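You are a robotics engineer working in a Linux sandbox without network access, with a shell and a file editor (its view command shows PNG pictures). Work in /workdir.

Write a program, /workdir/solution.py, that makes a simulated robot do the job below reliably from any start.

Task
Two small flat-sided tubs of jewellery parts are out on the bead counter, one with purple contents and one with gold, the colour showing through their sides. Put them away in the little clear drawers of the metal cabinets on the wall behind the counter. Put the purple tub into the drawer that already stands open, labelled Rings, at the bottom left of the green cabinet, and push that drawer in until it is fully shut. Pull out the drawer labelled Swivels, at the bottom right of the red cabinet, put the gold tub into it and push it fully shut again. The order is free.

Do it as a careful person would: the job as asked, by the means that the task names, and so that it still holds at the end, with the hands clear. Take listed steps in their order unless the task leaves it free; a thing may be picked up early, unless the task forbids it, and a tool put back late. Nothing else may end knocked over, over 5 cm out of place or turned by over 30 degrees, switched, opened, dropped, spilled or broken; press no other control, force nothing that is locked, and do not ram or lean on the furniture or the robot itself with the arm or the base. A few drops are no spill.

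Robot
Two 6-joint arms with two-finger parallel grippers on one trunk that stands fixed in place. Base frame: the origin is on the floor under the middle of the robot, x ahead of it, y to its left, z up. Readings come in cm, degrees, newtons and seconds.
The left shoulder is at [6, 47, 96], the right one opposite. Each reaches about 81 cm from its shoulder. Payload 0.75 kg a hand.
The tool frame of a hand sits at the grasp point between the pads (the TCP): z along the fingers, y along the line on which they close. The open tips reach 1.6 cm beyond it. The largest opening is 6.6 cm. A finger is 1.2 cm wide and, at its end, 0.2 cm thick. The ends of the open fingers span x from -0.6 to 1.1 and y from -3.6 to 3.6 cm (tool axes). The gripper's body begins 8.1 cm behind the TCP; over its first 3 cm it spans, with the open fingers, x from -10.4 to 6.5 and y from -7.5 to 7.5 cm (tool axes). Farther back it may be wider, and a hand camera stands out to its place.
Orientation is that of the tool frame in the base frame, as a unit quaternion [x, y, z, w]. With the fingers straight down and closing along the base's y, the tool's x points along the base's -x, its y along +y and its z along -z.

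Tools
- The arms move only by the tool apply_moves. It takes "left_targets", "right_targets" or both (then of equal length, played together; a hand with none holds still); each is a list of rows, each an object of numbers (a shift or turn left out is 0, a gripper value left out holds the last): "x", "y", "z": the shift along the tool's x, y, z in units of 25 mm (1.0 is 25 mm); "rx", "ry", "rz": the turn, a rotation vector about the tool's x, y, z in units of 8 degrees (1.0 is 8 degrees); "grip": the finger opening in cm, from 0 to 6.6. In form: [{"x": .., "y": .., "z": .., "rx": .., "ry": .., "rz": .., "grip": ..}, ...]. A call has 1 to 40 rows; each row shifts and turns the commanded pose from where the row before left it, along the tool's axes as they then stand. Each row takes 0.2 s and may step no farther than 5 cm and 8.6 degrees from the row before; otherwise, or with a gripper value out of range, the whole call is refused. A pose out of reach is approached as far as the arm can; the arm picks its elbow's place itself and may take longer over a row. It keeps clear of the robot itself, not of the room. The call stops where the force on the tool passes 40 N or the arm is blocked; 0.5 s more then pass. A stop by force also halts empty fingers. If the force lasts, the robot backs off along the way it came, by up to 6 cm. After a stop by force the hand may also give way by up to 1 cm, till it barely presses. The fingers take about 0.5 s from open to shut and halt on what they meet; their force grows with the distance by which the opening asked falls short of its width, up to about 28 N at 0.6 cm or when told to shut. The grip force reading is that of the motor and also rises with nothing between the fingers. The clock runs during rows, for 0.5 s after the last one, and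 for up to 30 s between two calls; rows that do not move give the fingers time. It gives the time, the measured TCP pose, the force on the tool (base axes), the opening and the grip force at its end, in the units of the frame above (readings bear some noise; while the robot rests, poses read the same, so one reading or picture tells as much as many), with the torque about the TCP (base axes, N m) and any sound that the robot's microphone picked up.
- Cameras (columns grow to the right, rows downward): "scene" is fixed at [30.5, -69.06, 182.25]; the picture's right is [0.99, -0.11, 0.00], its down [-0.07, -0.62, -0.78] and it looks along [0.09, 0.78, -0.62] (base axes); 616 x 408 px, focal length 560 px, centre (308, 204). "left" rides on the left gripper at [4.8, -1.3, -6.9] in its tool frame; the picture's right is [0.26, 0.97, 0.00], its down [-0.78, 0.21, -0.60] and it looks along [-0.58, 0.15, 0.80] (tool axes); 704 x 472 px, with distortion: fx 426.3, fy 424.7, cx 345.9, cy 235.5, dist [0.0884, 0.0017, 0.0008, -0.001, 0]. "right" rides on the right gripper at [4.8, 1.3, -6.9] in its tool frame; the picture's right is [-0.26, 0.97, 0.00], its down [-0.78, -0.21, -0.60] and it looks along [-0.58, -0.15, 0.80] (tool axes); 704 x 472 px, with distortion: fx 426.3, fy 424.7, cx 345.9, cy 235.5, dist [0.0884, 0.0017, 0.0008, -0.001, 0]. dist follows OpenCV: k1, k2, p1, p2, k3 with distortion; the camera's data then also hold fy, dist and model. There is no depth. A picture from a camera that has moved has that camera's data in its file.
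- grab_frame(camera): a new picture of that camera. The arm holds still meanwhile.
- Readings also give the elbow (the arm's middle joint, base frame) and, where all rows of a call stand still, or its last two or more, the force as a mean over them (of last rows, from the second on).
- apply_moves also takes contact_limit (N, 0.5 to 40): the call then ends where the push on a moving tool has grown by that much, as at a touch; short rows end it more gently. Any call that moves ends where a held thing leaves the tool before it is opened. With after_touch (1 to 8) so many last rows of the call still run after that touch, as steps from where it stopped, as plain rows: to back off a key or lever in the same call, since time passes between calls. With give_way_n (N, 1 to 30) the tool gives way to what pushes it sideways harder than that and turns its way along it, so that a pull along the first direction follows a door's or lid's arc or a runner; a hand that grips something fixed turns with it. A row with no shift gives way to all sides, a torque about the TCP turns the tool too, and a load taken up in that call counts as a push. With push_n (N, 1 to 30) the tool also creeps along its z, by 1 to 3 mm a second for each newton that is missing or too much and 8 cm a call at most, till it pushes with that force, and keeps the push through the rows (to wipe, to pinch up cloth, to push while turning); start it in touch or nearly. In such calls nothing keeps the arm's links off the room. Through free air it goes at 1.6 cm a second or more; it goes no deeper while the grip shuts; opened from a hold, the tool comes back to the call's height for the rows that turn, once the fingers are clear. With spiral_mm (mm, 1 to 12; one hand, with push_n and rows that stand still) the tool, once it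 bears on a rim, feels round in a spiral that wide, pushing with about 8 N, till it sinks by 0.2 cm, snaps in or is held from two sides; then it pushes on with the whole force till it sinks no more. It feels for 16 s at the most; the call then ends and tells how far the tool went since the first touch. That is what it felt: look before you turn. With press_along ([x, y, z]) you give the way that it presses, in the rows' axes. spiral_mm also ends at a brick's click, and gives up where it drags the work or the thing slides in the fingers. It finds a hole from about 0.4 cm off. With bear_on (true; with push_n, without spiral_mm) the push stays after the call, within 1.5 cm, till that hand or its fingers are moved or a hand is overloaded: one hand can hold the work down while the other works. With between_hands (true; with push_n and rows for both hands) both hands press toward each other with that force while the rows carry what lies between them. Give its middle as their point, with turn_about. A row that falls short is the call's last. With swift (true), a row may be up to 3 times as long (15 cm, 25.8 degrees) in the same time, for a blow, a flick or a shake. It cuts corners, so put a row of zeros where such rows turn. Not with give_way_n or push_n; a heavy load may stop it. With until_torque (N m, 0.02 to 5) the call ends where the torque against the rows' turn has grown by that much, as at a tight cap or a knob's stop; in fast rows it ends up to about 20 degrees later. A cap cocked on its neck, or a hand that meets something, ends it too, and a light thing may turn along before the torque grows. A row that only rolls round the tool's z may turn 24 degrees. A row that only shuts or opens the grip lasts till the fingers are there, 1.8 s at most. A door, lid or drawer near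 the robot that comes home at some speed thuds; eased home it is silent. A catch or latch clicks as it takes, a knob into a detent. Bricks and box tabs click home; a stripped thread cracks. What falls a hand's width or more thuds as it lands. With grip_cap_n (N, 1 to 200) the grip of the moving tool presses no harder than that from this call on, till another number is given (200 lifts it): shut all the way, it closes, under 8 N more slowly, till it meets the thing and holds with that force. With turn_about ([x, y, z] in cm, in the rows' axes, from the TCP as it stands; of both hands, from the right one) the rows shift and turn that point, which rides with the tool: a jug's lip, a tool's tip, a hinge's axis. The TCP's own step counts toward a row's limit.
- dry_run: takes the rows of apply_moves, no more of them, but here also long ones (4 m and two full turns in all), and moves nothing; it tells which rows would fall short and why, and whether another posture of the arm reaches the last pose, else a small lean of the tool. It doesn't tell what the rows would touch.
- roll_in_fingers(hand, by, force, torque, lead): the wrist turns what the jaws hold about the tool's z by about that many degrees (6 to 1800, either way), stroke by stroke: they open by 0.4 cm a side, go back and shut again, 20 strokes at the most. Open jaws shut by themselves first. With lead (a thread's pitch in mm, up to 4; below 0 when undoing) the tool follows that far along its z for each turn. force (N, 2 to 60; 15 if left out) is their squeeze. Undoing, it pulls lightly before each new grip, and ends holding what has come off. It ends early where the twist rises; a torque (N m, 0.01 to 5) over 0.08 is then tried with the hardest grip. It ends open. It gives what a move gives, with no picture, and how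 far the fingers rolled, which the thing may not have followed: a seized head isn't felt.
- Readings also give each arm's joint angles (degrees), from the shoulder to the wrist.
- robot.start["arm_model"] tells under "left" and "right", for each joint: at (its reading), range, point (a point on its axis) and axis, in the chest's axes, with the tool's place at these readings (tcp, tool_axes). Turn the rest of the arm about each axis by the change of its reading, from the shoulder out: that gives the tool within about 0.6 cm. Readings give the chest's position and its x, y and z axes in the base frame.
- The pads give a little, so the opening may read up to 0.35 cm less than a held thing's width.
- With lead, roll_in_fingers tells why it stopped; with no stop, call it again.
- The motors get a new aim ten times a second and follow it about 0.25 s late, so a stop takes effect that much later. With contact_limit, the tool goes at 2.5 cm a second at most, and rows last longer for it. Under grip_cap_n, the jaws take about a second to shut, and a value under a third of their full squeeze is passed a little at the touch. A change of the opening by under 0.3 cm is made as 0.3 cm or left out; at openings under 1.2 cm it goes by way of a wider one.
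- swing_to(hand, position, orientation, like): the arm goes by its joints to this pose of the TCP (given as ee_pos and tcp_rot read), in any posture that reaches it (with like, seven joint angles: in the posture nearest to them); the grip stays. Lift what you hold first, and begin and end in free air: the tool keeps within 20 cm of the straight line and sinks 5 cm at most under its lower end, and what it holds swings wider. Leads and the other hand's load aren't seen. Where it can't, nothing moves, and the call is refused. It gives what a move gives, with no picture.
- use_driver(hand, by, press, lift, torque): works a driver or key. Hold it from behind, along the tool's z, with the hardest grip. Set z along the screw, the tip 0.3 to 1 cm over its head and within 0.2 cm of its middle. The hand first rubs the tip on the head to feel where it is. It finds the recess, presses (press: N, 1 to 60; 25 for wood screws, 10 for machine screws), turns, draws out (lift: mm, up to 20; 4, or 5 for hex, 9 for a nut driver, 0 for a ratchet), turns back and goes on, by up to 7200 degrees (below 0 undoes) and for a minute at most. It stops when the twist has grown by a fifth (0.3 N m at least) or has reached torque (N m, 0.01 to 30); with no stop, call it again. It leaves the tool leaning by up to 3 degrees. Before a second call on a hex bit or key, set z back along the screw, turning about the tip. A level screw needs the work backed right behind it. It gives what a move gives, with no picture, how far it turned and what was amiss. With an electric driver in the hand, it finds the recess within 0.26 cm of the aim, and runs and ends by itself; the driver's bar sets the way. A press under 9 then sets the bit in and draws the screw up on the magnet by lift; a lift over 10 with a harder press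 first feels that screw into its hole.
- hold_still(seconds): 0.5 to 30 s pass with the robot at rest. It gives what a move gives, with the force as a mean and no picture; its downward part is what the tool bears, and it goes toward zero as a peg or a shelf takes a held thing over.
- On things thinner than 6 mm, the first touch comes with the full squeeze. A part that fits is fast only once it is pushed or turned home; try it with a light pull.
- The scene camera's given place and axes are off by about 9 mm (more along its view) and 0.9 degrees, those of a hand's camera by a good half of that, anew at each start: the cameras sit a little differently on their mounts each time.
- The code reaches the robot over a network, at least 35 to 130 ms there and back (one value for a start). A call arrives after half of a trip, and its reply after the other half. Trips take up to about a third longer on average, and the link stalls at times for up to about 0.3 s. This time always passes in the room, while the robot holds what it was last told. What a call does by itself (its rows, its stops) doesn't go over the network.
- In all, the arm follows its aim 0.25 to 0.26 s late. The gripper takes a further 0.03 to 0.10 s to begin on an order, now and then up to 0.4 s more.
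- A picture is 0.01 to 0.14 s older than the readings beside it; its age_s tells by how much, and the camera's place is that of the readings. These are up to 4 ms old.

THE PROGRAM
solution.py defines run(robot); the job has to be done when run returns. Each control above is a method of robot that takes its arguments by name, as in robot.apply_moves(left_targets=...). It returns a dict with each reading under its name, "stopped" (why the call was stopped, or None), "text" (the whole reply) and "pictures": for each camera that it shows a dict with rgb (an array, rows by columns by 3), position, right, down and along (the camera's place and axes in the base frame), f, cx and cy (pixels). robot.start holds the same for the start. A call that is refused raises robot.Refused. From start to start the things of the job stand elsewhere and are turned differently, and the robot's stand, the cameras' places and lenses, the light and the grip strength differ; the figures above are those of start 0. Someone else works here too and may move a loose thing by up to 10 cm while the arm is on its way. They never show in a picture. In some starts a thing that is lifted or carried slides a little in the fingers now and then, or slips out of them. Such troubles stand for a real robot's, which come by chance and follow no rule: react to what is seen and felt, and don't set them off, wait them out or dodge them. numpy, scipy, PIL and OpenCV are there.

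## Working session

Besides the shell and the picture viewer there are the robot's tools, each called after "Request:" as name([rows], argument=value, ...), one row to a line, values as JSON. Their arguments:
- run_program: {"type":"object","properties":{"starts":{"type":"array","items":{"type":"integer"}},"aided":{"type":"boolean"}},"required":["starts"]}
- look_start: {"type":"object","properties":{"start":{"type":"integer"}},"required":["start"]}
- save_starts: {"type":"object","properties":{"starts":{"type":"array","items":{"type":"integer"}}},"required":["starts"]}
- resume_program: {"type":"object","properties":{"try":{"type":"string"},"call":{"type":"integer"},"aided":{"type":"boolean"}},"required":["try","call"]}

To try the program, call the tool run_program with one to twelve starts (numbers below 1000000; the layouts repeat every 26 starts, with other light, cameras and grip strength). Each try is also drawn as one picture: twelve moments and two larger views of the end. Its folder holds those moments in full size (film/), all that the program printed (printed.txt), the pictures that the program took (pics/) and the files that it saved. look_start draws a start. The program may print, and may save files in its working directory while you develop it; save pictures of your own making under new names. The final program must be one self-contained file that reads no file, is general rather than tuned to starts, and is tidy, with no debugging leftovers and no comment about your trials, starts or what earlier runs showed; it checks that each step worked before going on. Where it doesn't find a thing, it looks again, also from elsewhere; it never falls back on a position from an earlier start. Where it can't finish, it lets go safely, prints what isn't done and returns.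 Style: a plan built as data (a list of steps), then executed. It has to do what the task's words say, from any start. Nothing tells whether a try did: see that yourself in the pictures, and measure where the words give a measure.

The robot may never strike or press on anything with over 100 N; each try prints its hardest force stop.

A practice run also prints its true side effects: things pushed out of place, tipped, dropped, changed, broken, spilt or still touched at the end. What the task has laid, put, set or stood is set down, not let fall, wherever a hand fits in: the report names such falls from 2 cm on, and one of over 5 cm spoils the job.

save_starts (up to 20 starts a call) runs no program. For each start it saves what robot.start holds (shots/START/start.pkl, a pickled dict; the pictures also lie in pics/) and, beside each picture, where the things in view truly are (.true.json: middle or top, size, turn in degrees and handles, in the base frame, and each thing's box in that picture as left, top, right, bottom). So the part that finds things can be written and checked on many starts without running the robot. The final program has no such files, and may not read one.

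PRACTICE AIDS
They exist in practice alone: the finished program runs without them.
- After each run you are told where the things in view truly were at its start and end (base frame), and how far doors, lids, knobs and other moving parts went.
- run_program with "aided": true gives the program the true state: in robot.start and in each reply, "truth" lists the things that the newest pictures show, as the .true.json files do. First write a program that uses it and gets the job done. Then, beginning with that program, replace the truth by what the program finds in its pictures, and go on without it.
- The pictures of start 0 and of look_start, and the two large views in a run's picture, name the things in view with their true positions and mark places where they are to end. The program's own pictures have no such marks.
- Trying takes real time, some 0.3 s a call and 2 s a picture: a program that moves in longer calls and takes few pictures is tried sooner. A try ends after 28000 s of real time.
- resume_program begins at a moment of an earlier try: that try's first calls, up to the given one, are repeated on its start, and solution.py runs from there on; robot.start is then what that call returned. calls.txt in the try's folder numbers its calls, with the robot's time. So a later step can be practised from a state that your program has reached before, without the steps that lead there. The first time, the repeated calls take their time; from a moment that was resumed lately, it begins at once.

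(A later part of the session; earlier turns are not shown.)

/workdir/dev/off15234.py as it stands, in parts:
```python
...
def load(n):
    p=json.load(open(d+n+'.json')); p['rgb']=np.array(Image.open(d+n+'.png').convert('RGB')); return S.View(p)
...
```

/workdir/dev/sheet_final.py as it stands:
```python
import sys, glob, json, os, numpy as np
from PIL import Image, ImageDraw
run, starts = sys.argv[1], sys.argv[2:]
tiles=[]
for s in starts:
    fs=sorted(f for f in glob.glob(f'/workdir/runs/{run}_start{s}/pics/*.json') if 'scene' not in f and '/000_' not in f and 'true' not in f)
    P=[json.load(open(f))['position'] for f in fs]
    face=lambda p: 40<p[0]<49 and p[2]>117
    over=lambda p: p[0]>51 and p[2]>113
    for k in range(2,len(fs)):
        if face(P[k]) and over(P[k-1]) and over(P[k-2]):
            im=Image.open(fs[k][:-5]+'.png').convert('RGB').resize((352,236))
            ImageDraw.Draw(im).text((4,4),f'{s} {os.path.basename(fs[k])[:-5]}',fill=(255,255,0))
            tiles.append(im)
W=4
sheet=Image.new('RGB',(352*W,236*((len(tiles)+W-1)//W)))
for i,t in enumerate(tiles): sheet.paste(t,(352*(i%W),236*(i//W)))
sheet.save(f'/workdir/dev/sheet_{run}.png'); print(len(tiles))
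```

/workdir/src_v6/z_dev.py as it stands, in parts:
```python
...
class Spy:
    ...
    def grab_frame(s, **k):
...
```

Request:
run_program(starts=[780004,780010,780012,780020,780021,780023,780001,780007,780015,780019])

```text
start 780004: the program ran to its end; ended at 338 s after 178 calls; force stops 2, the hardest at 40 N; side effects: none; picture: runs/056_start780004/film.png
truly, at the start (base frame, cm): rings tub middle [28.2, 2.2, 87.4], turned -174.0 degrees; rings compartment top [59.6, -2.8, 98.8], turned -90.0 degrees; rings drawer middle [61.4, -2.8, 100.4], slid to 11.5 (shut 0.0, open 11.5); swivels drawer middle [72.9, 11.2, 100.4], slid to 0.0 (shut 0.0, open 11.5); swivels tub middle [38.0, 14.3, 87.4], turned 72.0 degrees; kettle lid middle [41.1, -33.5, 107.5], turned to -0.0 degrees (shut 0.0, open 82.0); kettle middle [41.0, -36.3, 97.4], turned -90.0 degrees; kettle switch middle [31.3, -38.7, 89.8], turned to 0.0 degrees (shut 0.0, open 14.0); sequin bowl middle [38.0, 57.4, 88.8], turned 0.0 degrees; sequin spoon middle [36.0, 43.4, 86.7], turned 0.0 degrees; portion cup middle [36.0, 33.4, 89.3], turned 0.0 degrees; spare jar cap middle [38.0, 71.0, 94.1], turned -90.0 degrees; kettle base middle [41.0, -33.2, 87.1], turned -90.0 degrees; portion cup middle [36.0, 24.4, 89.3], turned 0.0 degrees; spare jar middle [38.0, 71.0, 90.2], turned -90.0 degrees; tubes tub middle [70.1, 35.8, 120.1], turned -91.0 degrees
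truly, at the end (base frame, cm): rings tub middle [71.3, -2.6, 100.3], turned -80.0 degrees; rings drawer middle [72.9, -2.8, 100.4], slid to -0.0 (shut 0.0, open 11.5); swivels drawer middle [72.9, 11.2, 100.4], slid to -0.0 (shut 0.0, open 11.5); swivels tub middle [71.1, 11.1, 100.3], turned 86.0 degrees; swivels compartment top [71.1, 11.2, 98.8], turned -90.0 degrees; kettle lid middle [41.1, -33.5, 107.5], turned to -0.0 degrees (shut 0.0, open 82.0); kettle middle [41.0, -36.3, 97.4], turned -90.0 degrees; kettle switch middle [31.3, -38.7, 89.8], turned to 0.0 degrees (shut 0.0, open 14.0); kettle base middle [41.0, -33.2, 87.1], turned -90.0 degrees; tubes tub middle [70.1, 35.8, 120.1], turned -91.0 degrees; portion cup middle [36.0, 24.4, 89.3], turned 0.0 degrees; staples tub middle [70.1, 35.8, 126.7], turned -93.0 degrees; apples drawer middle [72.9, -43.8, 120.2], slid to 0.0 (shut 0.0, open 11.5); fins drawer middle [72.9, -43.8, 126.8], slid to 0.0 (shut 0.0, open 11.5); seals drawer middle [72.9, -43.8, 113.6], slid to 0.0 (shut 0.0, open 11.5); tubes drawer middle [72.9, 35.8, 120.2], slid to -0.0 (shut 0.0, open 11.5)
truly, parts that move: rings drawer slides from 0 (shut) to 115 (open) mm: 115 at the start, -0 to 115 on the way, -0 at the end; swivels drawer slides from 0 (shut) to 115 (open) mm: 0 at the start, 0 to 115 on the way, -0 at the end; kettle lid turns from 0 (shut) to 82 (open) degrees: -0 at the start, -0 to -0 on the way, -0 at the end; kettle switch turns from 0 (shut) to 14 (open) degrees: 0 at the start, 0 to 0 on the way, 0 at the end; snow drawer slides from 0 (shut) to 115 (open) mm: -0 at the start, -0 to -0 on the way, -0 at the end; wax drawer slides from 0 (shut) to 115 (open) mm: 0 at the start, 0 to 0 on the way, 0 at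 the end; crowns drawer slides from 0 (shut) to 115 (open) mm: 0 at the start, 0 to 0 on the way, 0 at the end; suns drawer slides from 0 (shut) to 115 (open) mm: 0 at the start, 0 to 0 on the way, 0 at the end
Trying to put the gold tub into the Swivels drawer: the tub slipped out of the fingers.
Both tubs are put away and both drawers are shut.

start 780010: the program ran to its end; ended at 251 s after 142 calls; force stops 0; side effects: none; picture: runs/056_start780010/film.png
truly, at the start (base frame, cm): rings tub middle [29.7, -1.1, 87.4], turned -70.0 degrees; rings compartment top [59.6, 2.2, 98.8], turned -90.0 degrees; rings drawer middle [61.4, 2.2, 100.4], slid to 11.5 (shut 0.0, open 11.5); swivels drawer middle [72.9, 16.2, 100.4], slid to 0.0 (shut 0.0, open 11.5); swivels tub middle [26.9, 16.8, 87.4], turned -74.0 degrees; kettle lid middle [41.1, -28.5, 107.5], turned to -0.0 degrees (shut 0.0, open 82.0); kettle middle [41.0, -31.3, 97.4], turned -90.0 degrees; kettle switch middle [31.3, -33.7, 89.8], turned to 0.0 degrees (shut 0.0, open 14.0); sequin bowl middle [38.0, 54.7, 88.8], turned 0.0 degrees; sequin spoon middle [36.0, 40.7, 86.7], turned 0.0 degrees; portion cup middle [36.0, 30.7, 89.3], turned 0.0 degrees; kettle base middle [41.0, -28.2, 87.1], turned -90.0 degrees; spare jar cap middle [38.0, 76.0, 94.1], turned -90.0 degrees; portion cup middle [36.0, 21.7, 89.3], turned 0.0 degrees; spare jar middle [38.0, 76.0, 90.2], turned -90.0 degrees; sliders tub middle [70.1, 40.8, 100.3], turned -85.0 degrees
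truly, at the end (base frame, cm): rings tub middle [71.0, 2.0, 100.3], turned -100.0 degrees; rings drawer middle [72.9, 2.2, 100.4], slid to -0.0 (shut 0.0, open 11.5); swivels drawer middle [72.9, 16.2, 100.4], slid to -0.0 (shut 0.0, open 11.5); swivels tub middle [70.6, 16.0, 100.3], turned -82.0 degrees; kettle lid middle [41.1, -28.5, 107.5], turned to -0.0 degrees (shut 0.0, open 82.0); kettle middle [41.0, -31.3, 97.4], turned -90.0 degrees; sequin bowl middle [38.0, 54.7, 88.8], turned 0.0 degrees; kettle switch middle [31.3, -33.7, 89.8], turned to 0.0 degrees (shut 0.0, open 14.0); portion cup middle [36.0, 30.7, 89.3], turned 0.0 degrees; kettle base middle [41.0, -28.2, 87.1], turned -90.0 degrees; portion cup middle [36.0, 21.7, 89.3], turned 0.0 degrees; apples drawer middle [72.9, -38.8, 120.2], slid to 0.0 (shut 0.0, open 11.5); knobs tub middle [70.1, 32.6, 133.3], turned -92.0 degrees; fins drawer middle [72.9, -38.8, 126.8], slid to 0.0 (shut 0.0, open 11.5); seals drawer middle [72.9, -38.8, 113.6], slid to 0.0 (shut 0.0, open 11.5); hinges drawer middle [72.9, 40.8, 133.4], slid to 0.0 (shut 0.0, open 11.5)
truly, parts that move: rings drawer slides from 0 (shut) to 115 (open) mm: 115 at the start, -0 to 115 on the way, -0 at the end; swivels drawer slides from 0 (shut) to 115 (open) mm: 0 at the start, 0 to 115 on the way, -0 at the end; kettle lid turns from 0 (shut) to 82 (open) degrees: -0 at the start, -0 to -0 on the way, -0 at the end; kettle switch turns from 0 (shut) to 14 (open) degrees: 0 at the start, 0 to 0 on the way, 0 at the end; snow drawer slides from 0 (shut) to 115 (open) mm: -0 at the start, -0 to -0 on the way, -0 at the end; wax drawer slides from 0 (shut) to 115 (open) mm: 0 at the start, 0 to 0 on the way, 0 at the end; crowns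 drawer slides from 0 (shut) to 115 (open) mm: 0 at the start, 0 to 0 on the way, 0 at the end; suns drawer slides from 0 (shut) to 115 (open) mm: 0 at the start, 0 to 0 on the way, 0 at the end
Both tubs are put away and both drawers are shut.

start 780012: the program ran to its end; ended at 215 s after 110 calls; force stops 1, the hardest at 40 N; side effects: none; picture: runs/056_start780012/film.png
truly, at the start (base frame, cm): rings tub middle [28.7, -1.2, 87.4], turned -22.0 degrees; rings compartment top [59.6, -2.8, 98.8], turned -90.0 degrees; rings drawer middle [61.4, -2.8, 100.4], slid to 11.5 (shut 0.0, open 11.5); swivels drawer middle [72.9, 11.2, 100.4], slid to 0.0 (shut 0.0, open 11.5); swivels tub middle [35.3, 15.1, 87.4], turned -130.0 degrees; kettle lid middle [41.1, -33.5, 107.5], turned to -0.0 degrees (shut 0.0, open 82.0); kettle middle [41.0, -36.3, 97.4], turned -90.0 degrees; kettle switch middle [31.3, -38.7, 89.8], turned to 0.0 degrees (shut 0.0, open 14.0); sequin bowl middle [47.1, 53.0, 88.8], turned 0.0 degrees; spare jar cap middle [38.0, 71.0, 94.1], turned -90.0 degrees; kettle base middle [41.0, -33.2, 87.1], turned -90.0 degrees; sequin spoon middle [45.1, 39.0, 86.7], turned 0.0 degrees; portion cup middle [45.1, 29.0, 89.3], turned 0.0 degrees; spare jar middle [38.0, 71.0, 90.2], turned -90.0 degrees; portion cup middle [45.1, 20.0, 89.3], turned 0.0 degrees; chains tub middle [70.1, 35.8, 113.5], turned -92.0 degrees
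truly, at the end (base frame, cm): rings tub middle [70.9, -2.3, 100.3], turned 100.0 degrees; rings drawer middle [72.9, -2.8, 100.4], slid to -0.0 (shut 0.0, open 11.5); swivels drawer middle [72.9, 11.2, 100.4], slid to -0.0 (shut 0.0, open 11.5); swivels tub middle [70.7, 11.0, 100.3], turned 81.0 degrees; swivels compartment top [71.1, 11.2, 98.8], turned -90.0 degrees; kettle lid middle [41.1, -33.5, 107.5], turned to -0.0 degrees (shut 0.0, open 82.0); kettle middle [41.0, -36.3, 97.4], turned -90.0 degrees; kettle switch middle [31.3, -38.7, 89.8], turned to 0.0 degrees (shut 0.0, open 14.0); kettle base middle [41.0, -33.2, 87.1], turned -90.0 degrees; portion cup middle [45.1, 29.0, 89.3], turned 0.0 degrees; tubes tub middle [70.1, 35.8, 120.1], turned -91.0 degrees; staples tub middle [70.1, 35.8, 126.7], turned -93.0 degrees; chains tub middle [70.1, 35.8, 113.5], turned -92.0 degrees; cubes drawer middle [72.9, 44.0, 120.2], slid to 0.0 (shut 0.0, open 11.5); apples drawer middle [72.9, -43.8, 120.2], slid to 0.0 (shut 0.0, open 11.5); tubes drawer middle [72.9, 35.8, 120.2], slid to -0.0 (shut 0.0, open 11.5)
truly, parts that move: rings drawer slides from 0 (shut) to 115 (open) mm: 115 at the start, -0 to 115 on the way, -0 at the end; swivels drawer slides from 0 (shut) to 115 (open) mm: 0 at the start, 0 to 114.2 on the way, -0 at the end; kettle lid turns from 0 (shut) to 82 (open) degrees: -0 at the start, -0 to -0 on the way, -0 at the end; kettle switch turns from 0 (shut) to 14 (open) degrees: 0 at the start, 0 to 0 on the way, 0 at the end; snow drawer slides from 0 (shut) to 115 (open) mm: -0 at the start, -0 to -0 on the way, -0 at the end; wax drawer slides from 0 (shut) to 115 (open) mm: 0 at the start, 0 to 0 on the way, 0 at the end; suns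 drawer slides from 0 (shut) to 115 (open) mm: 0 at the start, 0 to 0 on the way, 0 at the end; crowns drawer slides from 0 (shut) to 115 (open) mm: 0 at the start, 0 to 0 on the way, 0 at the end
Both tubs are put away and both drawers are shut.

start 780020: the program ran to its end; ended at 248 s after 133 calls; force stops 1, the hardest at 40 N; side effects: none; picture: runs/056_start780020/film.png
truly, at the start (base frame, cm): rings tub middle [28.8, 3.2, 87.4], turned 65.0 degrees; rings compartment top [59.6, 2.2, 98.8], turned -90.0 degrees; rings drawer middle [61.4, 2.2, 100.4], slid to 11.5 (shut 0.0, open 11.5); swivels drawer middle [72.9, 16.2, 100.4], slid to 0.0 (shut 0.0, open 11.5); swivels tub middle [35.4, 14.4, 87.4], turned 28.0 degrees; portion cup middle [36.0, 37.8, 89.3], turned 0.0 degrees; kettle middle [41.0, -31.3, 97.4], turned -90.0 degrees; kettle switch middle [31.3, -33.7, 89.8], turned to 0.0 degrees (shut 0.0, open 14.0); sequin spoon middle [36.0, 47.8, 86.7], turned 0.0 degrees; sequin bowl middle [38.0, 61.8, 88.8], turned 0.0 degrees; portion cup middle [36.0, 28.8, 89.3], turned 0.0 degrees; kettle base middle [41.0, -28.2, 87.1], turned -90.0 degrees; spare jar cap middle [38.0, 76.0, 94.1], turned -90.0 degrees; spare jar middle [38.0, 76.0, 90.2], turned -90.0 degrees; lockets drawer middle [72.9, 49.0, 113.6], slid to 0.0 (shut 0.0, open 11.5); cubes drawer middle [72.9, 49.0, 120.2], slid to 0.0 (shut 0.0, open 11.5)
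truly, at the end (base frame, cm): rings tub middle [71.1, 2.1, 100.3], turned 84.0 degrees; rings drawer middle [72.9, 2.2, 100.4], slid to -0.0 (shut 0.0, open 11.5); swivels drawer middle [72.9, 16.2, 100.4], slid to -0.0 (shut 0.0, open 11.5); swivels tub middle [72.1, 16.6, 100.3], turned -94.0 degrees; swivels compartment top [71.1, 16.2, 98.8], turned -90.0 degrees; kettle middle [41.0, -31.3, 97.4], turned -90.0 degrees; kettle switch middle [31.3, -33.7, 89.8], turned to 0.0 degrees (shut 0.0, open 14.0); portion cup middle [36.0, 37.8, 89.3], turned 0.0 degrees; sequin spoon middle [36.0, 47.8, 86.7], turned 0.0 degrees; sequin bowl middle [38.0, 61.8, 88.8], turned 0.0 degrees; kettle base middle [41.0, -28.2, 87.1], turned -90.0 degrees; portion cup middle [36.0, 28.8, 89.3], turned 0.0 degrees; spare jar cap middle [38.0, 76.0, 94.1], turned -90.0 degrees; cubes drawer middle [72.9, 49.0, 120.2], slid to 0.0 (shut 0.0, open 11.5); tacks drawer middle [72.9, 49.0, 126.8], slid to 0.0 (shut 0.0, open 11.5); tubes drawer middle [72.9, 40.8, 120.2], slid to -0.0 (shut 0.0, open 11.5)
truly, parts that move: rings drawer slides from 0 (shut) to 115 (open) mm: 115 at the start, -0 to 115 on the way, -0 at the end; swivels drawer slides from 0 (shut) to 115 (open) mm: 0 at the start, 0 to 114.5 on the way, -0 at the end; kettle switch turns from 0 (shut) to 14 (open) degrees: 0 at the start, 0 to 0 on the way, 0 at the end; lockets drawer slides from 0 (shut) to 115 (open) mm: 0 at the start, 0 to 0 on the way, 0 at the end; cubes drawer slides from 0 (shut) to 115 (open) mm: 0 at the start, 0 to 0 on the way, 0 at the end; snow drawer slides from 0 (shut) to 115 (open) mm: -0 at the start, -0 to -0 on the way, -0 at the end; wax drawer slides from 0 (shut) to 115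 (open) mm: 0 at the start, 0 to 0 on the way, 0 at the end; crowns drawer slides from 0 (shut) to 115 (open) mm: 0 at the start, 0 to 0 on the way, 0 at the end
Trying to put the purple tub into the Rings drawer: the tub slipped out of the fingers.
Both tubs are put away and both drawers are shut.

start 780021: the program ran to its end; ended at 198 s after 103 calls; force stops 0; side effects: none; picture: runs/056_start780021/film.png
truly, at the start (base frame, cm): rings tub middle [40.5, -2.1, 87.4], turned 122.0 degrees; rings compartment top [59.6, 2.2, 98.8], turned -90.0 degrees; rings drawer middle [61.4, 2.2, 100.4], slid to 11.5 (shut 0.0, open 11.5); swivels drawer middle [72.9, 16.2, 100.4], slid to 0.0 (shut 0.0, open 11.5); swivels tub middle [34.8, 9.6, 87.4], turned -44.0 degrees; kettle lid middle [41.1, -28.5, 107.5], turned to -0.0 degrees (shut 0.0, open 82.0); kettle middle [41.0, -31.3, 97.4], turned -90.0 degrees; kettle switch middle [31.3, -33.7, 89.8], turned to 0.0 degrees (shut 0.0, open 14.0); portion cup middle [46.9, 34.0, 89.3], turned 0.0 degrees; sequin spoon middle [46.9, 44.0, 86.7], turned 0.0 degrees; sequin bowl middle [48.9, 58.0, 88.8], turned 0.0 degrees; kettle base middle [41.0, -28.2, 87.1], turned -90.0 degrees; spare jar cap middle [38.0, 76.0, 94.1], turned -90.0 degrees; portion cup middle [46.9, 25.0, 89.3], turned 0.0 degrees; spare jar middle [38.0, 76.0, 90.2], turned -90.0 degrees; sliders tub middle [70.1, 40.8, 100.3], turned -85.0 degrees
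truly, at the end (base frame, cm): rings tub middle [71.3, 2.5, 100.3], turned 99.0 degrees; rings drawer middle [72.9, 2.2, 100.4], slid to -0.0 (shut 0.0, open 11.5); swivels drawer middle [72.9, 16.2, 100.4], slid to -0.0 (shut 0.0, open 11.5); swivels tub middle [70.6, 16.1, 100.3], turned -86.0 degrees; swivels compartment top [71.1, 16.2, 98.8], turned -90.0 degrees; kettle lid middle [41.1, -28.5, 107.5], turned to -0.0 degrees (shut 0.0, open 82.0); kettle middle [41.0, -31.3, 97.4], turned -90.0 degrees; kettle switch middle [31.3, -33.7, 89.8], turned to 0.0 degrees (shut 0.0, open 14.0); hinges tub middle [70.1, 40.8, 133.3], turned -89.0 degrees; nibs tub middle [70.1, 32.6, 126.7], turned -88.0 degrees; kettle base middle [41.0, -28.2, 87.1], turned -90.0 degrees; staples drawer middle [72.9, 40.8, 126.8], slid to 0.0 (shut 0.0, open 11.5); portion cup middle [46.9, 25.0, 89.3], turned 0.0 degrees; knobs tub middle [70.1, 32.6, 133.3], turned -92.0 degrees; apples drawer middle [72.9, -38.8, 120.2], slid to 0.0 (shut 0.0, open 11.5); fins drawer middle [72.9, -38.8, 126.8], slid to 0.0 (shut 0.0, open 11.5)
truly, parts that move: rings drawer slides from 0 (shut) to 115 (open) mm: 115 at the start, -0 to 115 on the way, -0 at the end; swivels drawer slides from 0 (shut) to 115 (open) mm: 0 at the start, 0 to 115 on the way, -0 at the end; kettle lid turns from 0 (shut) to 82 (open) degrees: -0 at the start, -0 to -0 on the way, -0 at the end; kettle switch turns from 0 (shut) to 14 (open) degrees: 0 at the start, 0 to 0 on the way, 0 at the end; snow drawer slides from 0 (shut) to 115 (open) mm: -0 at the start, -0 to -0 on the way, -0 at the end; suns drawer slides from 0 (shut) to 115 (open) mm: 0 at the start, 0 to 0 on the way, 0 at the end; crowns drawer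 slides from 0 (shut) to 115 (open) mm: 0 at the start, 0 to 0 on the way, 0 at the end; wax drawer slides from 0 (shut) to 115 (open) mm: 0 at the start, 0 to 0 on the way, 0 at the end
Both tubs are put away and both drawers are shut.

start 780023: the program ran to its end; ended at 195 s after 102 calls; force stops 0; side effects: none; picture: runs/056_start780023/film.png
truly, at the start (base frame, cm): rings tub middle [38.8, -0.6, 87.4], turned -8.0 degrees; rings compartment top [59.6, 2.2, 98.8], turned -90.0 degrees; rings drawer middle [61.4, 2.2, 100.4], slid to 11.5 (shut 0.0, open 11.5); swivels drawer middle [72.9, 16.2, 100.4], slid to 0.0 (shut 0.0, open 11.5); swivels tub middle [38.4, 8.1, 87.4], turned -93.0 degrees; kettle lid middle [41.1, -28.5, 107.5], turned to -0.0 degrees (shut 0.0, open 82.0); kettle middle [41.0, -31.3, 97.4], turned -90.0 degrees; kettle switch middle [31.3, -33.7, 89.8], turned to 0.0 degrees (shut 0.0, open 14.0); portion cup middle [44.1, 34.0, 89.3], turned 0.0 degrees; sequin spoon middle [44.1, 44.0, 86.7], turned 0.0 degrees; sequin bowl middle [46.1, 58.0, 88.8], turned 0.0 degrees; kettle base middle [41.0, -28.2, 87.1], turned -90.0 degrees; spare jar cap middle [38.0, 76.0, 94.1], turned -90.0 degrees; portion cup middle [44.1, 25.0, 89.3], turned 0.0 degrees; spare jar middle [38.0, 76.0, 90.2], turned -90.0 degrees; lockets tub middle [70.1, 49.0, 113.5], turned -88.0 degrees
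truly, at the end (base frame, cm): rings tub middle [70.3, 2.2, 100.3], turned 87.0 degrees; rings drawer middle [72.9, 2.2, 100.4], slid to 0.03 (shut 0.0, open 11.5); swivels drawer middle [72.9, 16.2, 100.4], slid to -0.0 (shut 0.0, open 11.5); swivels tub middle [70.9, 16.2, 100.3], turned -93.0 degrees; swivels compartment top [71.1, 16.2, 98.8], turned -90.0 degrees; kettle lid middle [41.1, -28.5, 107.5], turned to -0.0 degrees (shut 0.0, open 82.0); kettle middle [41.0, -31.3, 97.4], turned -90.0 degrees; kettle switch middle [31.3, -33.7, 89.8], turned to 0.0 degrees (shut 0.0, open 14.0); kettle base middle [41.0, -28.2, 87.1], turned -90.0 degrees; portion cup middle [44.1, 34.0, 89.3], turned 0.0 degrees; sequin bowl middle [46.1, 58.0, 88.8], turned 0.0 degrees; sequin spoon middle [44.1, 44.0, 86.7], turned 0.0 degrees; tacks tub middle [70.1, 49.0, 126.7], turned -92.0 degrees; tubes tub middle [70.1, 40.8, 120.1], turned -91.0 degrees; lockets tub middle [70.1, 49.0, 113.5], turned -88.0 degrees; staples tub middle [70.1, 40.8, 126.7], turned -93.0 degrees
truly, parts that move: rings drawer slides from 0 (shut) to 115 (open) mm: 115 at the start, -0 to 115 on the way, 0.3 at the end; swivels drawer slides from 0 (shut) to 115 (open) mm: 0 at the start, 0 to 113.7 on the way, -0 at the end; kettle lid turns from 0 (shut) to 82 (open) degrees: -0 at the start, -0 to -0 on the way, -0 at the end; kettle switch turns from 0 (shut) to 14 (open) degrees: 0 at the start, 0 to 0 on the way, 0 at the end; snow drawer slides from 0 (shut) to 115 (open) mm: -0 at the start, -0 to -0 on the way, -0 at the end; wax drawer slides from 0 (shut) to 115 (open) mm: 0 at the start, 0 to 0 on the way, 0 at the end; crowns drawer slides from 0 (shut) to 115 (open) mm: 0 at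 the start, 0 to 0 on the way, 0 at the end; suns drawer slides from 0 (shut) to 115 (open) mm: 0 at the start, 0 to 0 on the way, 0 at the end
Both tubs are put away and both drawers are shut.

start 780001: the program ran to its end; ended at 202 s after 108 calls; force stops 0; side effects: none; picture: runs/056_start780001/film.png
truly, at the start (base frame, cm): rings tub middle [32.5, -21.7, 87.4], turned 173.0 degrees; rings compartment top [59.6, -22.8, 98.8], turned -90.0 degrees; rings drawer middle [61.4, -22.8, 100.4], slid to 11.5 (shut 0.0, open 11.5); swivels drawer middle [72.9, -8.8, 100.4], slid to 0.0 (shut 0.0, open 11.5); swivels tub middle [28.0, -12.3, 87.4], turned -165.0 degrees; spare jar cap middle [38.0, 51.0, 94.1], turned -90.0 degrees; glass gravel jar cap middle [38.0, 63.0, 94.1], turned -90.0 degrees; spare jar middle [38.0, 51.0, 90.2], turned -90.0 degrees; glass gravel jar middle [38.0, 63.0, 90.2], turned -90.0 degrees; sequin bowl middle [41.6, 33.0, 88.8], turned 0.0 degrees; measuring jug middle [51.5, 65.0, 93.2], turned 0.0 degrees; bead jar cap middle [38.0, 75.0, 94.1], turned -90.0 degrees; kettle lid middle [41.1, -53.5, 107.5], turned to -0.0 degrees (shut 0.0, open 82.0); bead jar middle [38.0, 75.0, 90.2], turned -90.0 degrees; cameos tub middle [70.1, 32.2, 113.5], turned -89.0 degrees; ear wires tub middle [70.1, 46.2, 100.3], turned -93.0 degrees
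truly, at the end (base frame, cm): rings drawer middle [72.9, -22.8, 100.4], slid to -0.0 (shut 0.0, open 11.5); swivels drawer middle [72.9, -8.8, 100.4], slid to -0.0 (shut 0.0, open 11.5); swivels tub middle [71.4, -8.9, 100.3], turned -91.0 degrees; kettle lid middle [41.1, -53.5, 107.5], turned to -0.0 degrees (shut 0.0, open 82.0); spare jar cap middle [38.0, 51.0, 94.1], turned -90.0 degrees; glass gravel jar cap middle [38.0, 63.0, 94.1], turned -90.0 degrees; spare jar middle [38.0, 51.0, 90.2], turned -90.0 degrees; kettle middle [41.0, -56.3, 97.4], turned -90.0 degrees; glass gravel jar middle [38.0, 63.0, 90.2], turned -90.0 degrees; kettle switch middle [31.3, -58.7, 89.8], turned to 0.0 degrees (shut 0.0, open 14.0); sequin bowl middle [41.6, 33.0, 88.8], turned 0.0 degrees; kettle base middle [41.0, -53.2, 87.1], turned -90.0 degrees; measuring jug middle [51.5, 65.0, 93.2], turned 0.0 degrees; bead jar cap middle [38.0, 75.0, 94.1], turned -90.0 degrees; flowers tub middle [70.1, -47.4, 120.1], turned -90.0 degrees; paws tub middle [70.1, -47.4, 126.7], turned -91.0 degrees
truly, parts that move: rings drawer slides from 0 (shut) to 115 (open) mm: 115 at the start, -0 to 115 on the way, -0 at the end; swivels drawer slides from 0 (shut) to 115 (open) mm: 0 at the start, 0 to 115 on the way, -0 at the end; kettle lid turns from 0 (shut) to 82 (open) degrees: -0 at the start, -0 to -0 on the way, -0 at the end; snow drawer slides from 0 (shut) to 115 (open) mm: -0 at the start, -0 to -0 on the way, -0 at the end; wax drawer slides from 0 (shut) to 115 (open) mm: 0 at the start, 0 to 0 on the way, 0 at the end; crowns drawer slides from 0 (shut) to 115 (open) mm: 0 at the start, 0 to 0 on the way, 0 at the end; suns drawer slides from 0 (shut) to 115 (open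) mm: 0 at the start, 0 to 0 on the way, 0 at the end; labels drawer slides from 0 (shut) to 115 (open) mm: 0 at the start, 0 to 0 on the way, 0 at the end
Both tubs are put away and both drawers are shut.

start 780007: the program ran to its end; ended at 386 s after 205 calls; force stops 0; side effects: swivels tub on the floor; picture: runs/056_start780007/film.png
truly, at the start (base frame, cm): rings tub middle [29.3, -17.9, 87.4], turned 151.0 degrees; rings compartment top [59.6, -22.8, 98.8], turned -90.0 degrees; rings drawer middle [61.4, -22.8, 100.4], slid to 11.5 (shut 0.0, open 11.5); swivels drawer middle [72.9, -8.8, 100.4], slid to 0.0 (shut 0.0, open 11.5); swivels tub middle [27.8, -2.7, 87.4], turned -169.0 degrees; kettle lid middle [41.1, -53.5, 107.5], turned to -0.0 degrees (shut 0.0, open 82.0); spare jar cap middle [38.0, 51.0, 94.1], turned -90.0 degrees; kettle middle [41.0, -56.3, 97.4], turned -90.0 degrees; glass gravel jar cap middle [38.0, 63.0, 94.1], turned -90.0 degrees; spare jar middle [38.0, 51.0, 90.2], turned -90.0 degrees; kettle switch middle [31.3, -58.7, 89.8], turned to 0.0 degrees (shut 0.0, open 14.0); sequin bowl middle [38.0, 38.4, 88.8], turned 0.0 degrees; kettle base middle [41.0, -53.2, 87.1], turned -90.0 degrees; glass gravel jar middle [38.0, 63.0, 90.2], turned -90.0 degrees; measuring jug middle [51.5, 65.0, 93.2], turned 0.0 degrees; bead jar cap middle [38.0, 75.0, 94.1], turned -90.0 degrees
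truly, at the end (base frame, cm): rings tub middle [71.2, -22.7, 100.3], turned -91.0 degrees; rings drawer middle [72.9, -22.8, 100.4], slid to -0.0 (shut 0.0, open 11.5); swivels drawer middle [61.4, -8.8, 100.4], slid to 11.46 (shut 0.0, open 11.5); swivels compartment top [59.6, -8.8, 98.8], turned -90.0 degrees; kettle lid middle [41.1, -53.5, 107.5], turned to -0.0 degrees (shut 0.0, open 82.0); spare jar cap middle [38.0, 51.0, 94.1], turned -90.0 degrees; glass gravel jar cap middle [38.0, 63.0, 94.1], turned -90.0 degrees; spare jar middle [38.0, 51.0, 90.2], turned -90.0 degrees; kettle middle [41.0, -56.3, 97.4], turned -90.0 degrees; sequin bowl middle [38.0, 38.4, 88.8], turned 0.0 degrees; glass gravel jar middle [38.0, 63.0, 90.2], turned -90.0 degrees; kettle switch middle [31.3, -58.7, 89.8], turned to 0.0 degrees (shut 0.0, open 14.0); kettle base middle [41.0, -53.2, 87.1], turned -90.0 degrees; measuring jug middle [51.5, 65.0, 93.2], turned 0.0 degrees; bead jar cap middle [38.0, 75.0, 94.1], turned -90.0 degrees; flowers tub middle [70.1, -47.4, 120.1], turned -90.0 degrees
truly, parts that move: rings drawer slides from 0 (shut) to 115 (open) mm: 115 at the start, -0 to 115 on the way, -0 at the end; swivels drawer slides from 0 (shut) to 115 (open) mm: 0 at the start, 0 to 114.6 on the way, 114.6 at the end; kettle lid turns from 0 (shut) to 82 (open) degrees: -0 at the start, -0 to -0 on the way, -0 at the end; kettle switch turns from 0 (shut) to 14 (open) degrees: 0 at the start, 0 to 0 on the way, 0 at the end; snow drawer slides from 0 (shut) to 115 (open) mm: -0 at the start, -0 to -0 on the way, -0 at the end; wax drawer slides from 0 (shut) to 115 (open) mm: 0 at the start, 0 to 0 on the way, 0 at the end; crowns drawer slides from 0 (shut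) to 115 (open) mm: 0 at the start, 0 to 0 on the way, 0 at the end; suns drawer slides from 0 (shut) to 115 (open) mm: 0 at the start, 0 to 0 on the way, 0 at the end
Trying to put the gold tub into the Swivels drawer: the tub slipped out of the fingers.
Trying to put the gold tub into the Swivels drawer: the gold tub cannot be made out on the counter.
Trying to put the gold tub into the Swivels drawer: the gold tub cannot be made out on the counter.
Trying to put the gold tub into the Swivels drawer: the gold tub cannot be made out on the counter.
Trying to put the gold tub into the Swivels drawer: the gold tub cannot be made out on the counter.
Trying to put the gold tub into the Swivels drawer: the gold tub cannot be made out on the counter.
Not done: put the gold tub into the Swivels drawer; shut the Swivels drawer.

start 780015: the program ran to its end; ended at 200 s after 106 calls; force stops 0; side effects: none; picture: runs/056_start780015/film.png
truly, at the start (base frame, cm): rings tub middle [30.9, 16.0, 87.4], turned -180.0 degrees; rings compartment top [59.6, 12.2, 98.8], turned -90.0 degrees; rings drawer middle [61.4, 12.2, 100.4], slid to 11.5 (shut 0.0, open 11.5); swivels drawer middle [72.9, 26.2, 100.4], slid to 0.0 (shut 0.0, open 11.5); swivels tub middle [30.6, 26.3, 87.4], turned 116.0 degrees; kettle lid middle [41.1, -18.5, 107.5], turned to -0.0 degrees (shut 0.0, open 82.0); kettle switch middle [31.3, -23.7, 89.8], turned to 0.0 degrees (shut 0.0, open 14.0); kettle middle [41.0, -21.3, 97.4], turned -90.0 degrees; portion cup middle [36.0, 40.6, 89.3], turned 0.0 degrees; portion cup middle [36.0, 49.6, 89.3], turned 0.0 degrees; kettle base middle [41.0, -18.2, 87.1], turned -90.0 degrees; drops tub middle [70.1, 34.4, 120.1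], turned -92.0 degrees; bugles tub middle [70.1, 26.2, 120.1], turned -92.0 degrees; numbers tub middle [70.1, 26.2, 126.7], turned -87.0 degrees; seals tub middle [70.1, -28.8, 113.5], turned -87.0 degrees; loops tub middle [70.1, 34.4, 113.5], turned -91.0 degrees
truly, at the end (base frame, cm): rings tub middle [71.0, 12.2, 100.3], turned 88.0 degrees; rings drawer middle [72.9, 12.2, 100.4], slid to -0.0 (shut 0.0, open 11.5); swivels drawer middle [72.9, 26.2, 100.4], slid to -0.0 (shut 0.0, open 11.5); swivels tub middle [70.8, 26.3, 100.3], turned 89.0 degrees; kettle lid middle [41.1, -18.5, 107.5], turned to -0.0 degrees (shut 0.0, open 82.0); portion cup middle [36.0, 49.6, 89.3], turned 0.0 degrees; portion cup middle [36.0, 40.6, 89.3], turned 0.0 degrees; kettle switch middle [31.3, -23.7, 89.8], turned to 0.0 degrees (shut 0.0, open 14.0); kettle middle [41.0, -21.3, 97.4], turned -90.0 degrees; sequin spoon middle [36.0, 59.6, 86.7], turned 0.0 degrees; cords tub middle [70.1, 42.6, 113.5], turned -94.0 degrees; drops tub middle [70.1, 34.4, 120.1], turned -92.0 degrees; loops tub middle [70.1, 34.4, 113.5], turned -91.0 degrees; rhinestones tub middle [70.1, 42.6, 106.9], turned -92.0 degrees; discs drawer middle [72.9, 42.6, 120.2], slid to 0.0 (shut 0.0, open 11.5); nibs drawer middle [72.9, 42.6, 126.8], slid to 0.0 (shut 0.0, open 11.5)
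truly, parts that move: rings drawer slides from 0 (shut) to 115 (open) mm: 115 at the start, -0 to 115 on the way, -0 at the end; swivels drawer slides from 0 (shut) to 115 (open) mm: 0 at the start, 0 to 115 on the way, -0 at the end; kettle lid turns from 0 (shut) to 82 (open) degrees: -0 at the start, -0 to -0 on the way, -0 at the end; kettle switch turns from 0 (shut) to 14 (open) degrees: 0 at the start, 0 to 0 on the way, 0 at the end; snow drawer slides from 0 (shut) to 115 (open) mm: -0 at the start, -0 to -0 on the way, -0 at the end; wax drawer slides from 0 (shut) to 115 (open) mm: 0 at the start, 0 to 0 on the way, 0 at the end; crowns drawer slides from 0 (shut) to 115 (open) mm: 0 at the start, 0 to 0 on the way, 0 at the end; suns drawer slides from 0 (shut) to 115 (open) mm: 0 at the start, 0 to 0 on the way, 0 at the end
Both tubs are put away and both drawers are shut.

start 780019: the program ran to its end; ended at 224 s after 118 calls; force stops 1, the hardest at 40 N; side effects: none; picture: runs/056_start780019/film.png
truly, at the start (base frame, cm): rings tub middle [29.8, -8.7, 87.4], turned 92.0 degrees; rings compartment top [59.6, -2.8, 98.8], turned -90.0 degrees; rings drawer middle [61.4, -2.8, 100.4], slid to 11.5 (shut 0.0, open 11.5); swivels drawer middle [72.9, 11.2, 100.4], slid to 0.0 (shut 0.0, open 11.5); swivels tub middle [39.9, 3.2, 87.4], turned 154.0 degrees; kettle lid middle [41.1, -33.5, 107.5], turned to -0.0 degrees (shut 0.0, open 82.0); kettle middle [41.0, -36.3, 97.4], turned -90.0 degrees; kettle switch middle [31.3, -38.7, 89.8], turned to 0.0 degrees (shut 0.0, open 14.0); sequin bowl middle [47.3, 53.0, 88.8], turned 0.0 degrees; spare jar cap middle [38.0, 71.0, 94.1], turned -90.0 degrees; kettle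 base middle [41.0, -33.2, 87.1], turned -90.0 degrees; sequin spoon middle [45.3, 39.0, 86.7], turned 0.0 degrees; portion cup middle [45.3, 29.0, 89.3], turned 0.0 degrees; spare jar middle [38.0, 71.0, 90.2], turned -90.0 degrees; portion cup middle [45.3, 20.0, 89.3], turned 0.0 degrees; berries tub middle [70.1, -35.6, 120.1], turned -87.0 degrees
truly, at the end (base frame, cm): rings tub middle [70.9, -2.8, 100.3], turned 99.0 degrees; rings drawer middle [72.9, -2.8, 100.4], slid to -0.0 (shut 0.0, open 11.5); swivels drawer middle [72.9, 11.2, 100.4], slid to -0.0 (shut 0.0, open 11.5); swivels tub middle [70.5, 11.2, 100.3], turned 91.0 degrees; swivels compartment top [71.1, 11.2, 98.8], turned -90.0 degrees; kettle lid middle [41.1, -33.5, 107.5], turned to -0.0 degrees (shut 0.0, open 82.0); kettle middle [41.0, -36.3, 97.4], turned -90.0 degrees; kettle switch middle [31.3, -38.7, 89.8], turned to 0.0 degrees (shut 0.0, open 14.0); spare jar cap middle [38.0, 71.0, 94.1], turned -90.0 degrees; sequin bowl middle [47.3, 53.0, 88.8], turned 0.0 degrees; kettle base middle [41.0, -33.2, 87.1], turned -90.0 degrees; sequin spoon middle [45.3, 39.0, 86.7], turned 0.0 degrees; portion cup middle [45.3, 29.0, 89.3], turned 0.0 degrees; berries tub middle [70.1, -35.6, 120.1], turned -87.0 degrees; spare jar middle [38.0, 71.0, 90.2], turned -90.0 degrees; cubes drawer middle [72.9, 44.0, 120.2], slid to 0.0 (shut 0.0, open 11.5)
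truly, parts that move: rings drawer slides from 0 (shut) to 115 (open) mm: 115 at the start, -0 to 115 on the way, -0 at the end; swivels drawer slides from 0 (shut) to 115 (open) mm: 0 at the start, 0 to 115 on the way, -0 at the end; kettle lid turns from 0 (shut) to 82 (open) degrees: -0 at the start, -0 to -0 on the way, -0 at the end; kettle switch turns from 0 (shut) to 14 (open) degrees: 0 at the start, 0 to 0 on the way, 0 at the end; snow drawer slides from 0 (shut) to 115 (open) mm: -0 at the start, -0 to -0 on the way, -0 at the end; wax drawer slides from 0 (shut) to 115 (open) mm: 0 at the start, 0 to 0 on the way, 0 at the end; suns drawer slides from 0 (shut) to 115 (open) mm: 0 at the start, 0 to 0 on the way, 0 at the end; crowns drawer slides from 0 (shut) to 115 (open) mm: 0 at the start, 0 to 0 on the way, 0 at the end
Both tubs are put away and both drawers are shut.
```

View /workdir/runs/056_start780007/film.png

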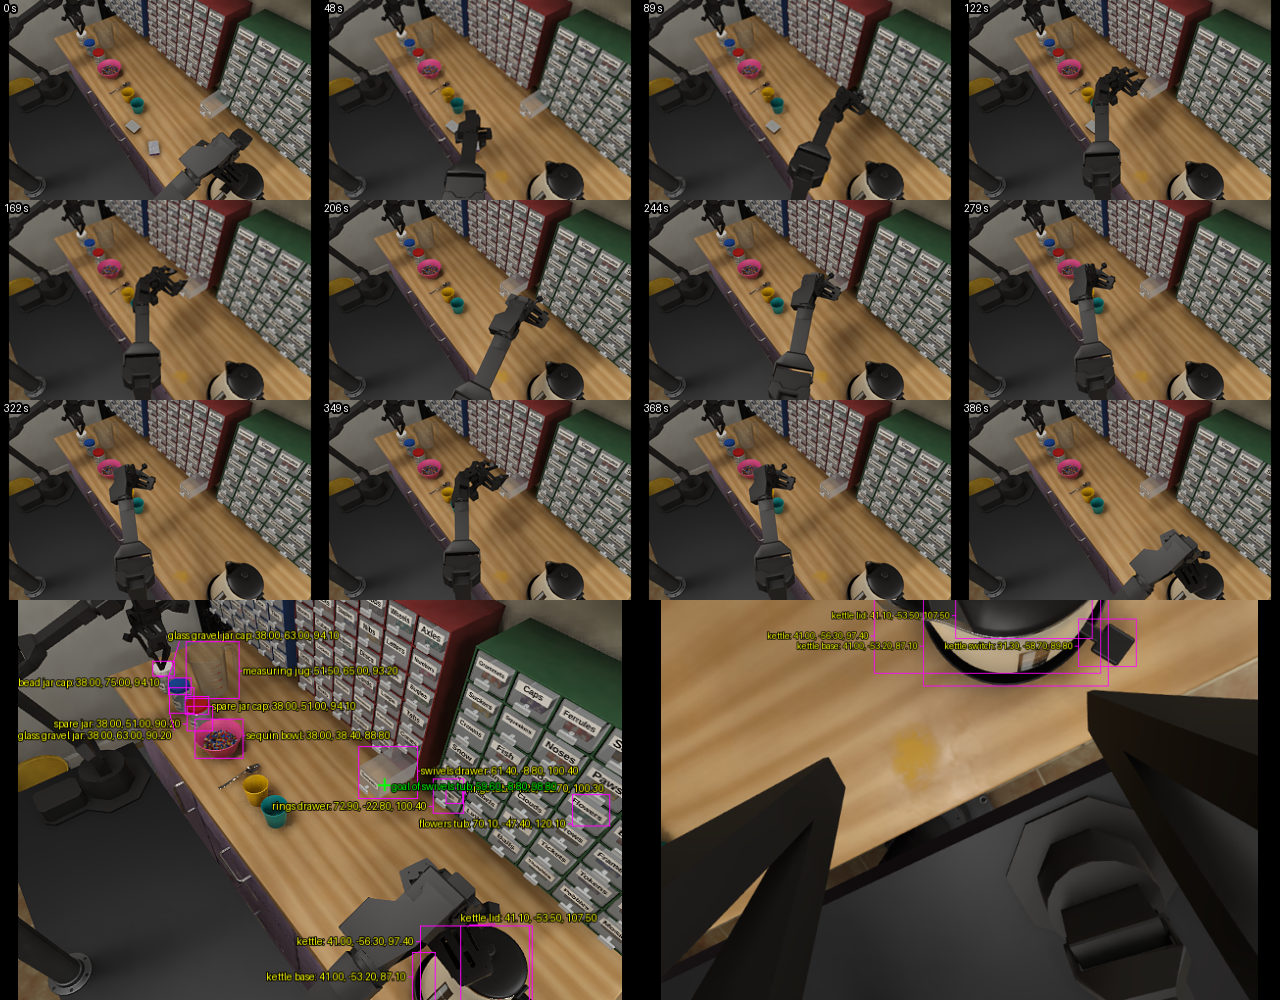

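```bash
cd /workdir; python dev/sheet_final.py 056 780001 780010; cd runs/056_start780007; ls film | tr '\n' ' '; echo; sed -n 55,100p calls.txt | tr '\n' ';'; echo; python - <<'E'
import json,glob,os
for f in sorted(glob.glob('pics/*.json'))[:36]:
    d=json.load(open(f)); print(os.path.basename(f), [round(v,1) for v in d['position']], [round(v,2) for v in d['along']])
E
grep -n "COUNTER_X\|COUNTER_Z =" /workdir/src/*.py | head
```

```text
4
00_0s.png 01_48s.png 02_89s.png 03_122s.png 04_169s.png 05_206s.png 06_244s.png 07_279s.png 08_322s.png 09_349s.png 10_368s.png 11_386s.png 
55 119.1 s apply_moves;56 120.1 s apply_moves;57 120.1 s grab_frame;58 122.3 s grab_frame;59 126.1 s apply_moves;60 126.2 s grab_frame;61 131.6 s grab_frame;62 134.7 s apply_moves;63 134.7 s grab_frame;64 135.4 s grab_frame;65 139.7 s apply_moves;66 139.8 s grab_frame;67 143.2 s apply_moves;68 146.6 s apply_moves;69 146.6 s grab_frame;70 151.1 s apply_moves;71 151.2 s grab_frame;72 152.7 s apply_moves;73 153.4 s apply_moves;74 154.9 s apply_moves;75 156.6 s apply_moves;76 158.8 s apply_moves;77 159.9 s apply_moves;78 161.7 s apply_moves;79 162.4 s apply_moves;80 166.4 s apply_moves;81 166.5 s grab_frame;82 169.3 s apply_moves;83 169.4 s grab_frame;84 172.7 s apply_moves;85 172.7 s grab_frame;86 174.9 s grab_frame;87 178.7 s apply_moves;88 178.7 s grab_frame;89 181.1 s grab_frame;90 184.2 s apply_moves;91 184.2 s grab_frame;92 184.8 s grab_frame;93 189.4 s apply_moves;94 189.5 s grab_frame;95 193.5 s grab_frame;96 197.1 s apply_moves;97 197.1 s grab_frame;98 200.7 s grab_frame;99 203.4 s apply_moves;100 203.5 s grab_frame;
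000_left.json [25.3, 45.6, 122.8] [0.57, 0.16, -0.81]
000_right.json [25.3, -45.7, 122.8] [0.57, -0.15, -0.81]
000_scene.json [5.3, -54.5, 177.8] [0.38, 0.5, -0.78]
001_scene.json [5.3, -54.5, 177.8] [0.38, 0.5, -0.78]
002_scene.json [5.3, -54.5, 177.8] [0.38, 0.5, -0.78]
005_right.json [45.9, -23.0, 119.8] [0.5, 0.14, -0.86]
009_right.json [25.8, -22.0, 108.8] [0.4, 0.35, -0.85]
012_right.json [25.2, -23.1, 99.9] [0.4, 0.35, -0.84]
019_right.json [25.3, -22.9, 108.5] [0.39, 0.36, -0.85]
022_right.json [46.2, -25.6, 119.8] [0.5, 0.18, -0.85]
024_right.json [57.5, -25.5, 118.4] [0.18, 0.22, -0.96]
027_right.json [57.5, -25.5, 115.3] [0.18, 0.23, -0.96]
035_right.json [46.5, -25.6, 119.7] [0.48, 0.2, -0.85]
038_right.json [46.2, -25.6, 119.6] [0.5, 0.19, -0.85]
048_right.json [56.7, -25.7, 112.0] [0.39, 0.19, -0.9]
052_right.json [46.8, -11.4, 119.4] [0.48, 0.19, -0.86]
056_right.json [55.3, -11.8, 111.2] [0.42, 0.19, -0.89]
058_right.json [58.2, -11.8, 107.2] [0.44, 0.2, -0.88]
072_right.json [46.4, -11.6, 119.8] [0.49, 0.2, -0.85]
073_scene.json [5.3, -54.5, 177.8] [0.38, 0.5, -0.78]
075_right.json [37.4, -18.3, 122.4] [-0.03, 0.22, -0.97]
076_scene.json [5.3, -54.5, 177.8] [0.38, 0.5, -0.78]
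078_right.json [36.8, -32.1, 122.0] [-0.01, 0.23, -0.97]
079_scene.json [5.3, -54.5, 177.8] [0.38, 0.5, -0.78]
081_right.json [46.1, -11.6, 120.0] [0.49, 0.2, -0.85]
085_right.json [28.1, -9.2, 108.4] [0.07, 0.52, -0.85]
088_right.json [27.7, -9.4, 99.9] [0.08, 0.53, -0.84]
099_right.json [46.6, -12.4, 120.5] [0.49, 0.21, -0.84]
102_right.json [46.3, -12.0, 120.4] [0.5, 0.2, -0.84]
104_right.json [46.3, -11.8, 123.1] [0.47, 0.22, -0.85]
105_scene.json [5.3, -54.5, 177.8] [0.38, 0.5, -0.78]
107_right.json [37.5, -18.6, 122.3] [-0.04, 0.23, -0.97]
108_scene.json [5.3, -54.5, 177.8] [0.38, 0.5, -0.78]
110_right.json [37.1, -32.3, 121.9] [-0.01, 0.23, -0.97]
111_scene.json [5.3, -54.5, 177.8] [0.38, 0.5, -0.78]
113_right.json [37.9, -4.8, 122.7] [-0.06, 0.21, -0.98]
/workdir/src/a_geo.py:22:COUNTER_Z, COUNTER_X = 86.0, 23.0
/workdir/src/b_vis.py:155:    xs, ys = np.meshgrid(np.arange(COUNTER_X - 5, FRAME_X + 2, CELL), np.arange(-30, 44, CELL))
/workdir/src/b_vis.py:504:        stands_out *= (mean(blue, disc) > 0.7 * mean(red, disc)) & (places[..., 0] > COUNTER_X)
/workdir/src/d_room.py:13:    BOXES = [((COUNTER_X - 10, -150, 0), (90, 150, COUNTER_Z), 0),
/workdir/src/d_room.py:29:        beyond_edge = self.PLACES[..., 0] < COUNTER_X + 1.5
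```

View /workdir/dev/sheet_056.png

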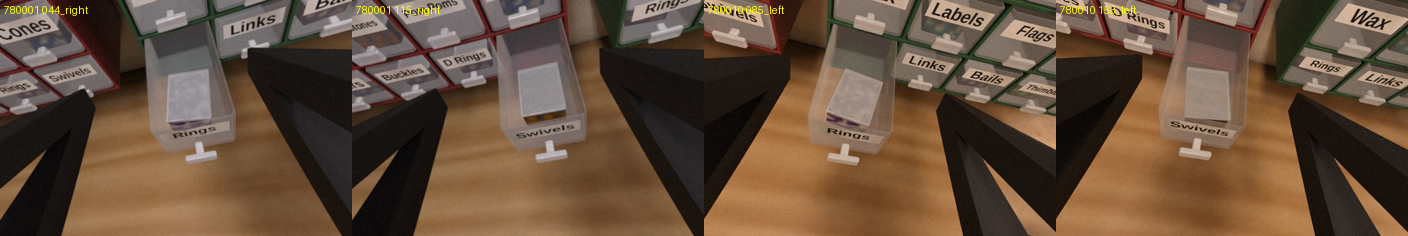

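```bash
cd /workdir; cat > solution.py <<'E'
import numpy as np
from PIL import Image
def run(robot):
    s = robot.start
    print(s["stopped"], "| right", s["right_ee_pos"], s["right_tcp_rot"], s["right_opening"], s["right_grip_force"])
    print([l for l in s["text"].splitlines() if not l.startswith(("left", "right", "chest"))])
    for k in range(2):
        g = robot.grab_frame(camera="right")
        print([(t["name"], t["centre"], t.get("tilt")) for t in g.get("truth", []) if t["name"] == "swivels tub"])
        robot.grab_frame(camera="scene")
        robot.hold_still(seconds=0.5)
E
grep -h -B6 -A14 "slipped\|left the tool\|leaves" runs/04[0-3]_*/dev.txt 2>/dev/null | grep -E "grip 0|STOP|TEXT|! |tubs|held" | cut -c1-170 | head -60
```

```text
  #2 right tubs [34.79 17.8  88.5 ] h-39 s0 upright gold [28.51  1.6  88.38] h69 s0 upright purple
   grip 0 -> 4.58 32.6N moved [-0.05  0.02 -0.09]
   STOP stopped in row 5 (right hand): the held thing left the tool; the commanded pose is now the measured one [0.1, -0.4, 0.1] [5.7, 9.9, 3.4]
   !  the tub slipped out of the fingers
  !  the tub slipped out of the fingers
   #7 scene tubs [35.24 17.89 88.38] h134 s0 upright gold
  #26 left tubs [35.29 18.08 88.35] h-41 s0 upright None
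   grip 0 -> 4.6 33.0N moved [ 0.02  0.01 -0.03]
   STOP stopped in row 4 (left hand): the held thing left the tool; the commanded pose is now the measured one [-3.5, 3.8, -2.5] [3.4, 0.9, 4.8]
   !  the tub slipped out of the fingers
  !  the tub slipped out of the fingers
   #31 scene tubs [34.44 18.3  88.63] h133 s0 upright gold
  #18 left tubs [35.04  7.5  88.41] h46 s0 upright gold
   grip 0 -> 4.58 33.4N moved [-0.04 -0.02 -0.08]
   STOP stopped in row 5 (left hand): the held thing left the tool; the commanded pose is now the measured one [2.3, -3.0, 1.7] [3.0, 0.1, 6.7]
   !  the tub slipped out of the fingers
  !  the tub slipped out of the fingers
   #23 scene tubs [34.61  7.53 88.64] h47 s0 upright gold
```

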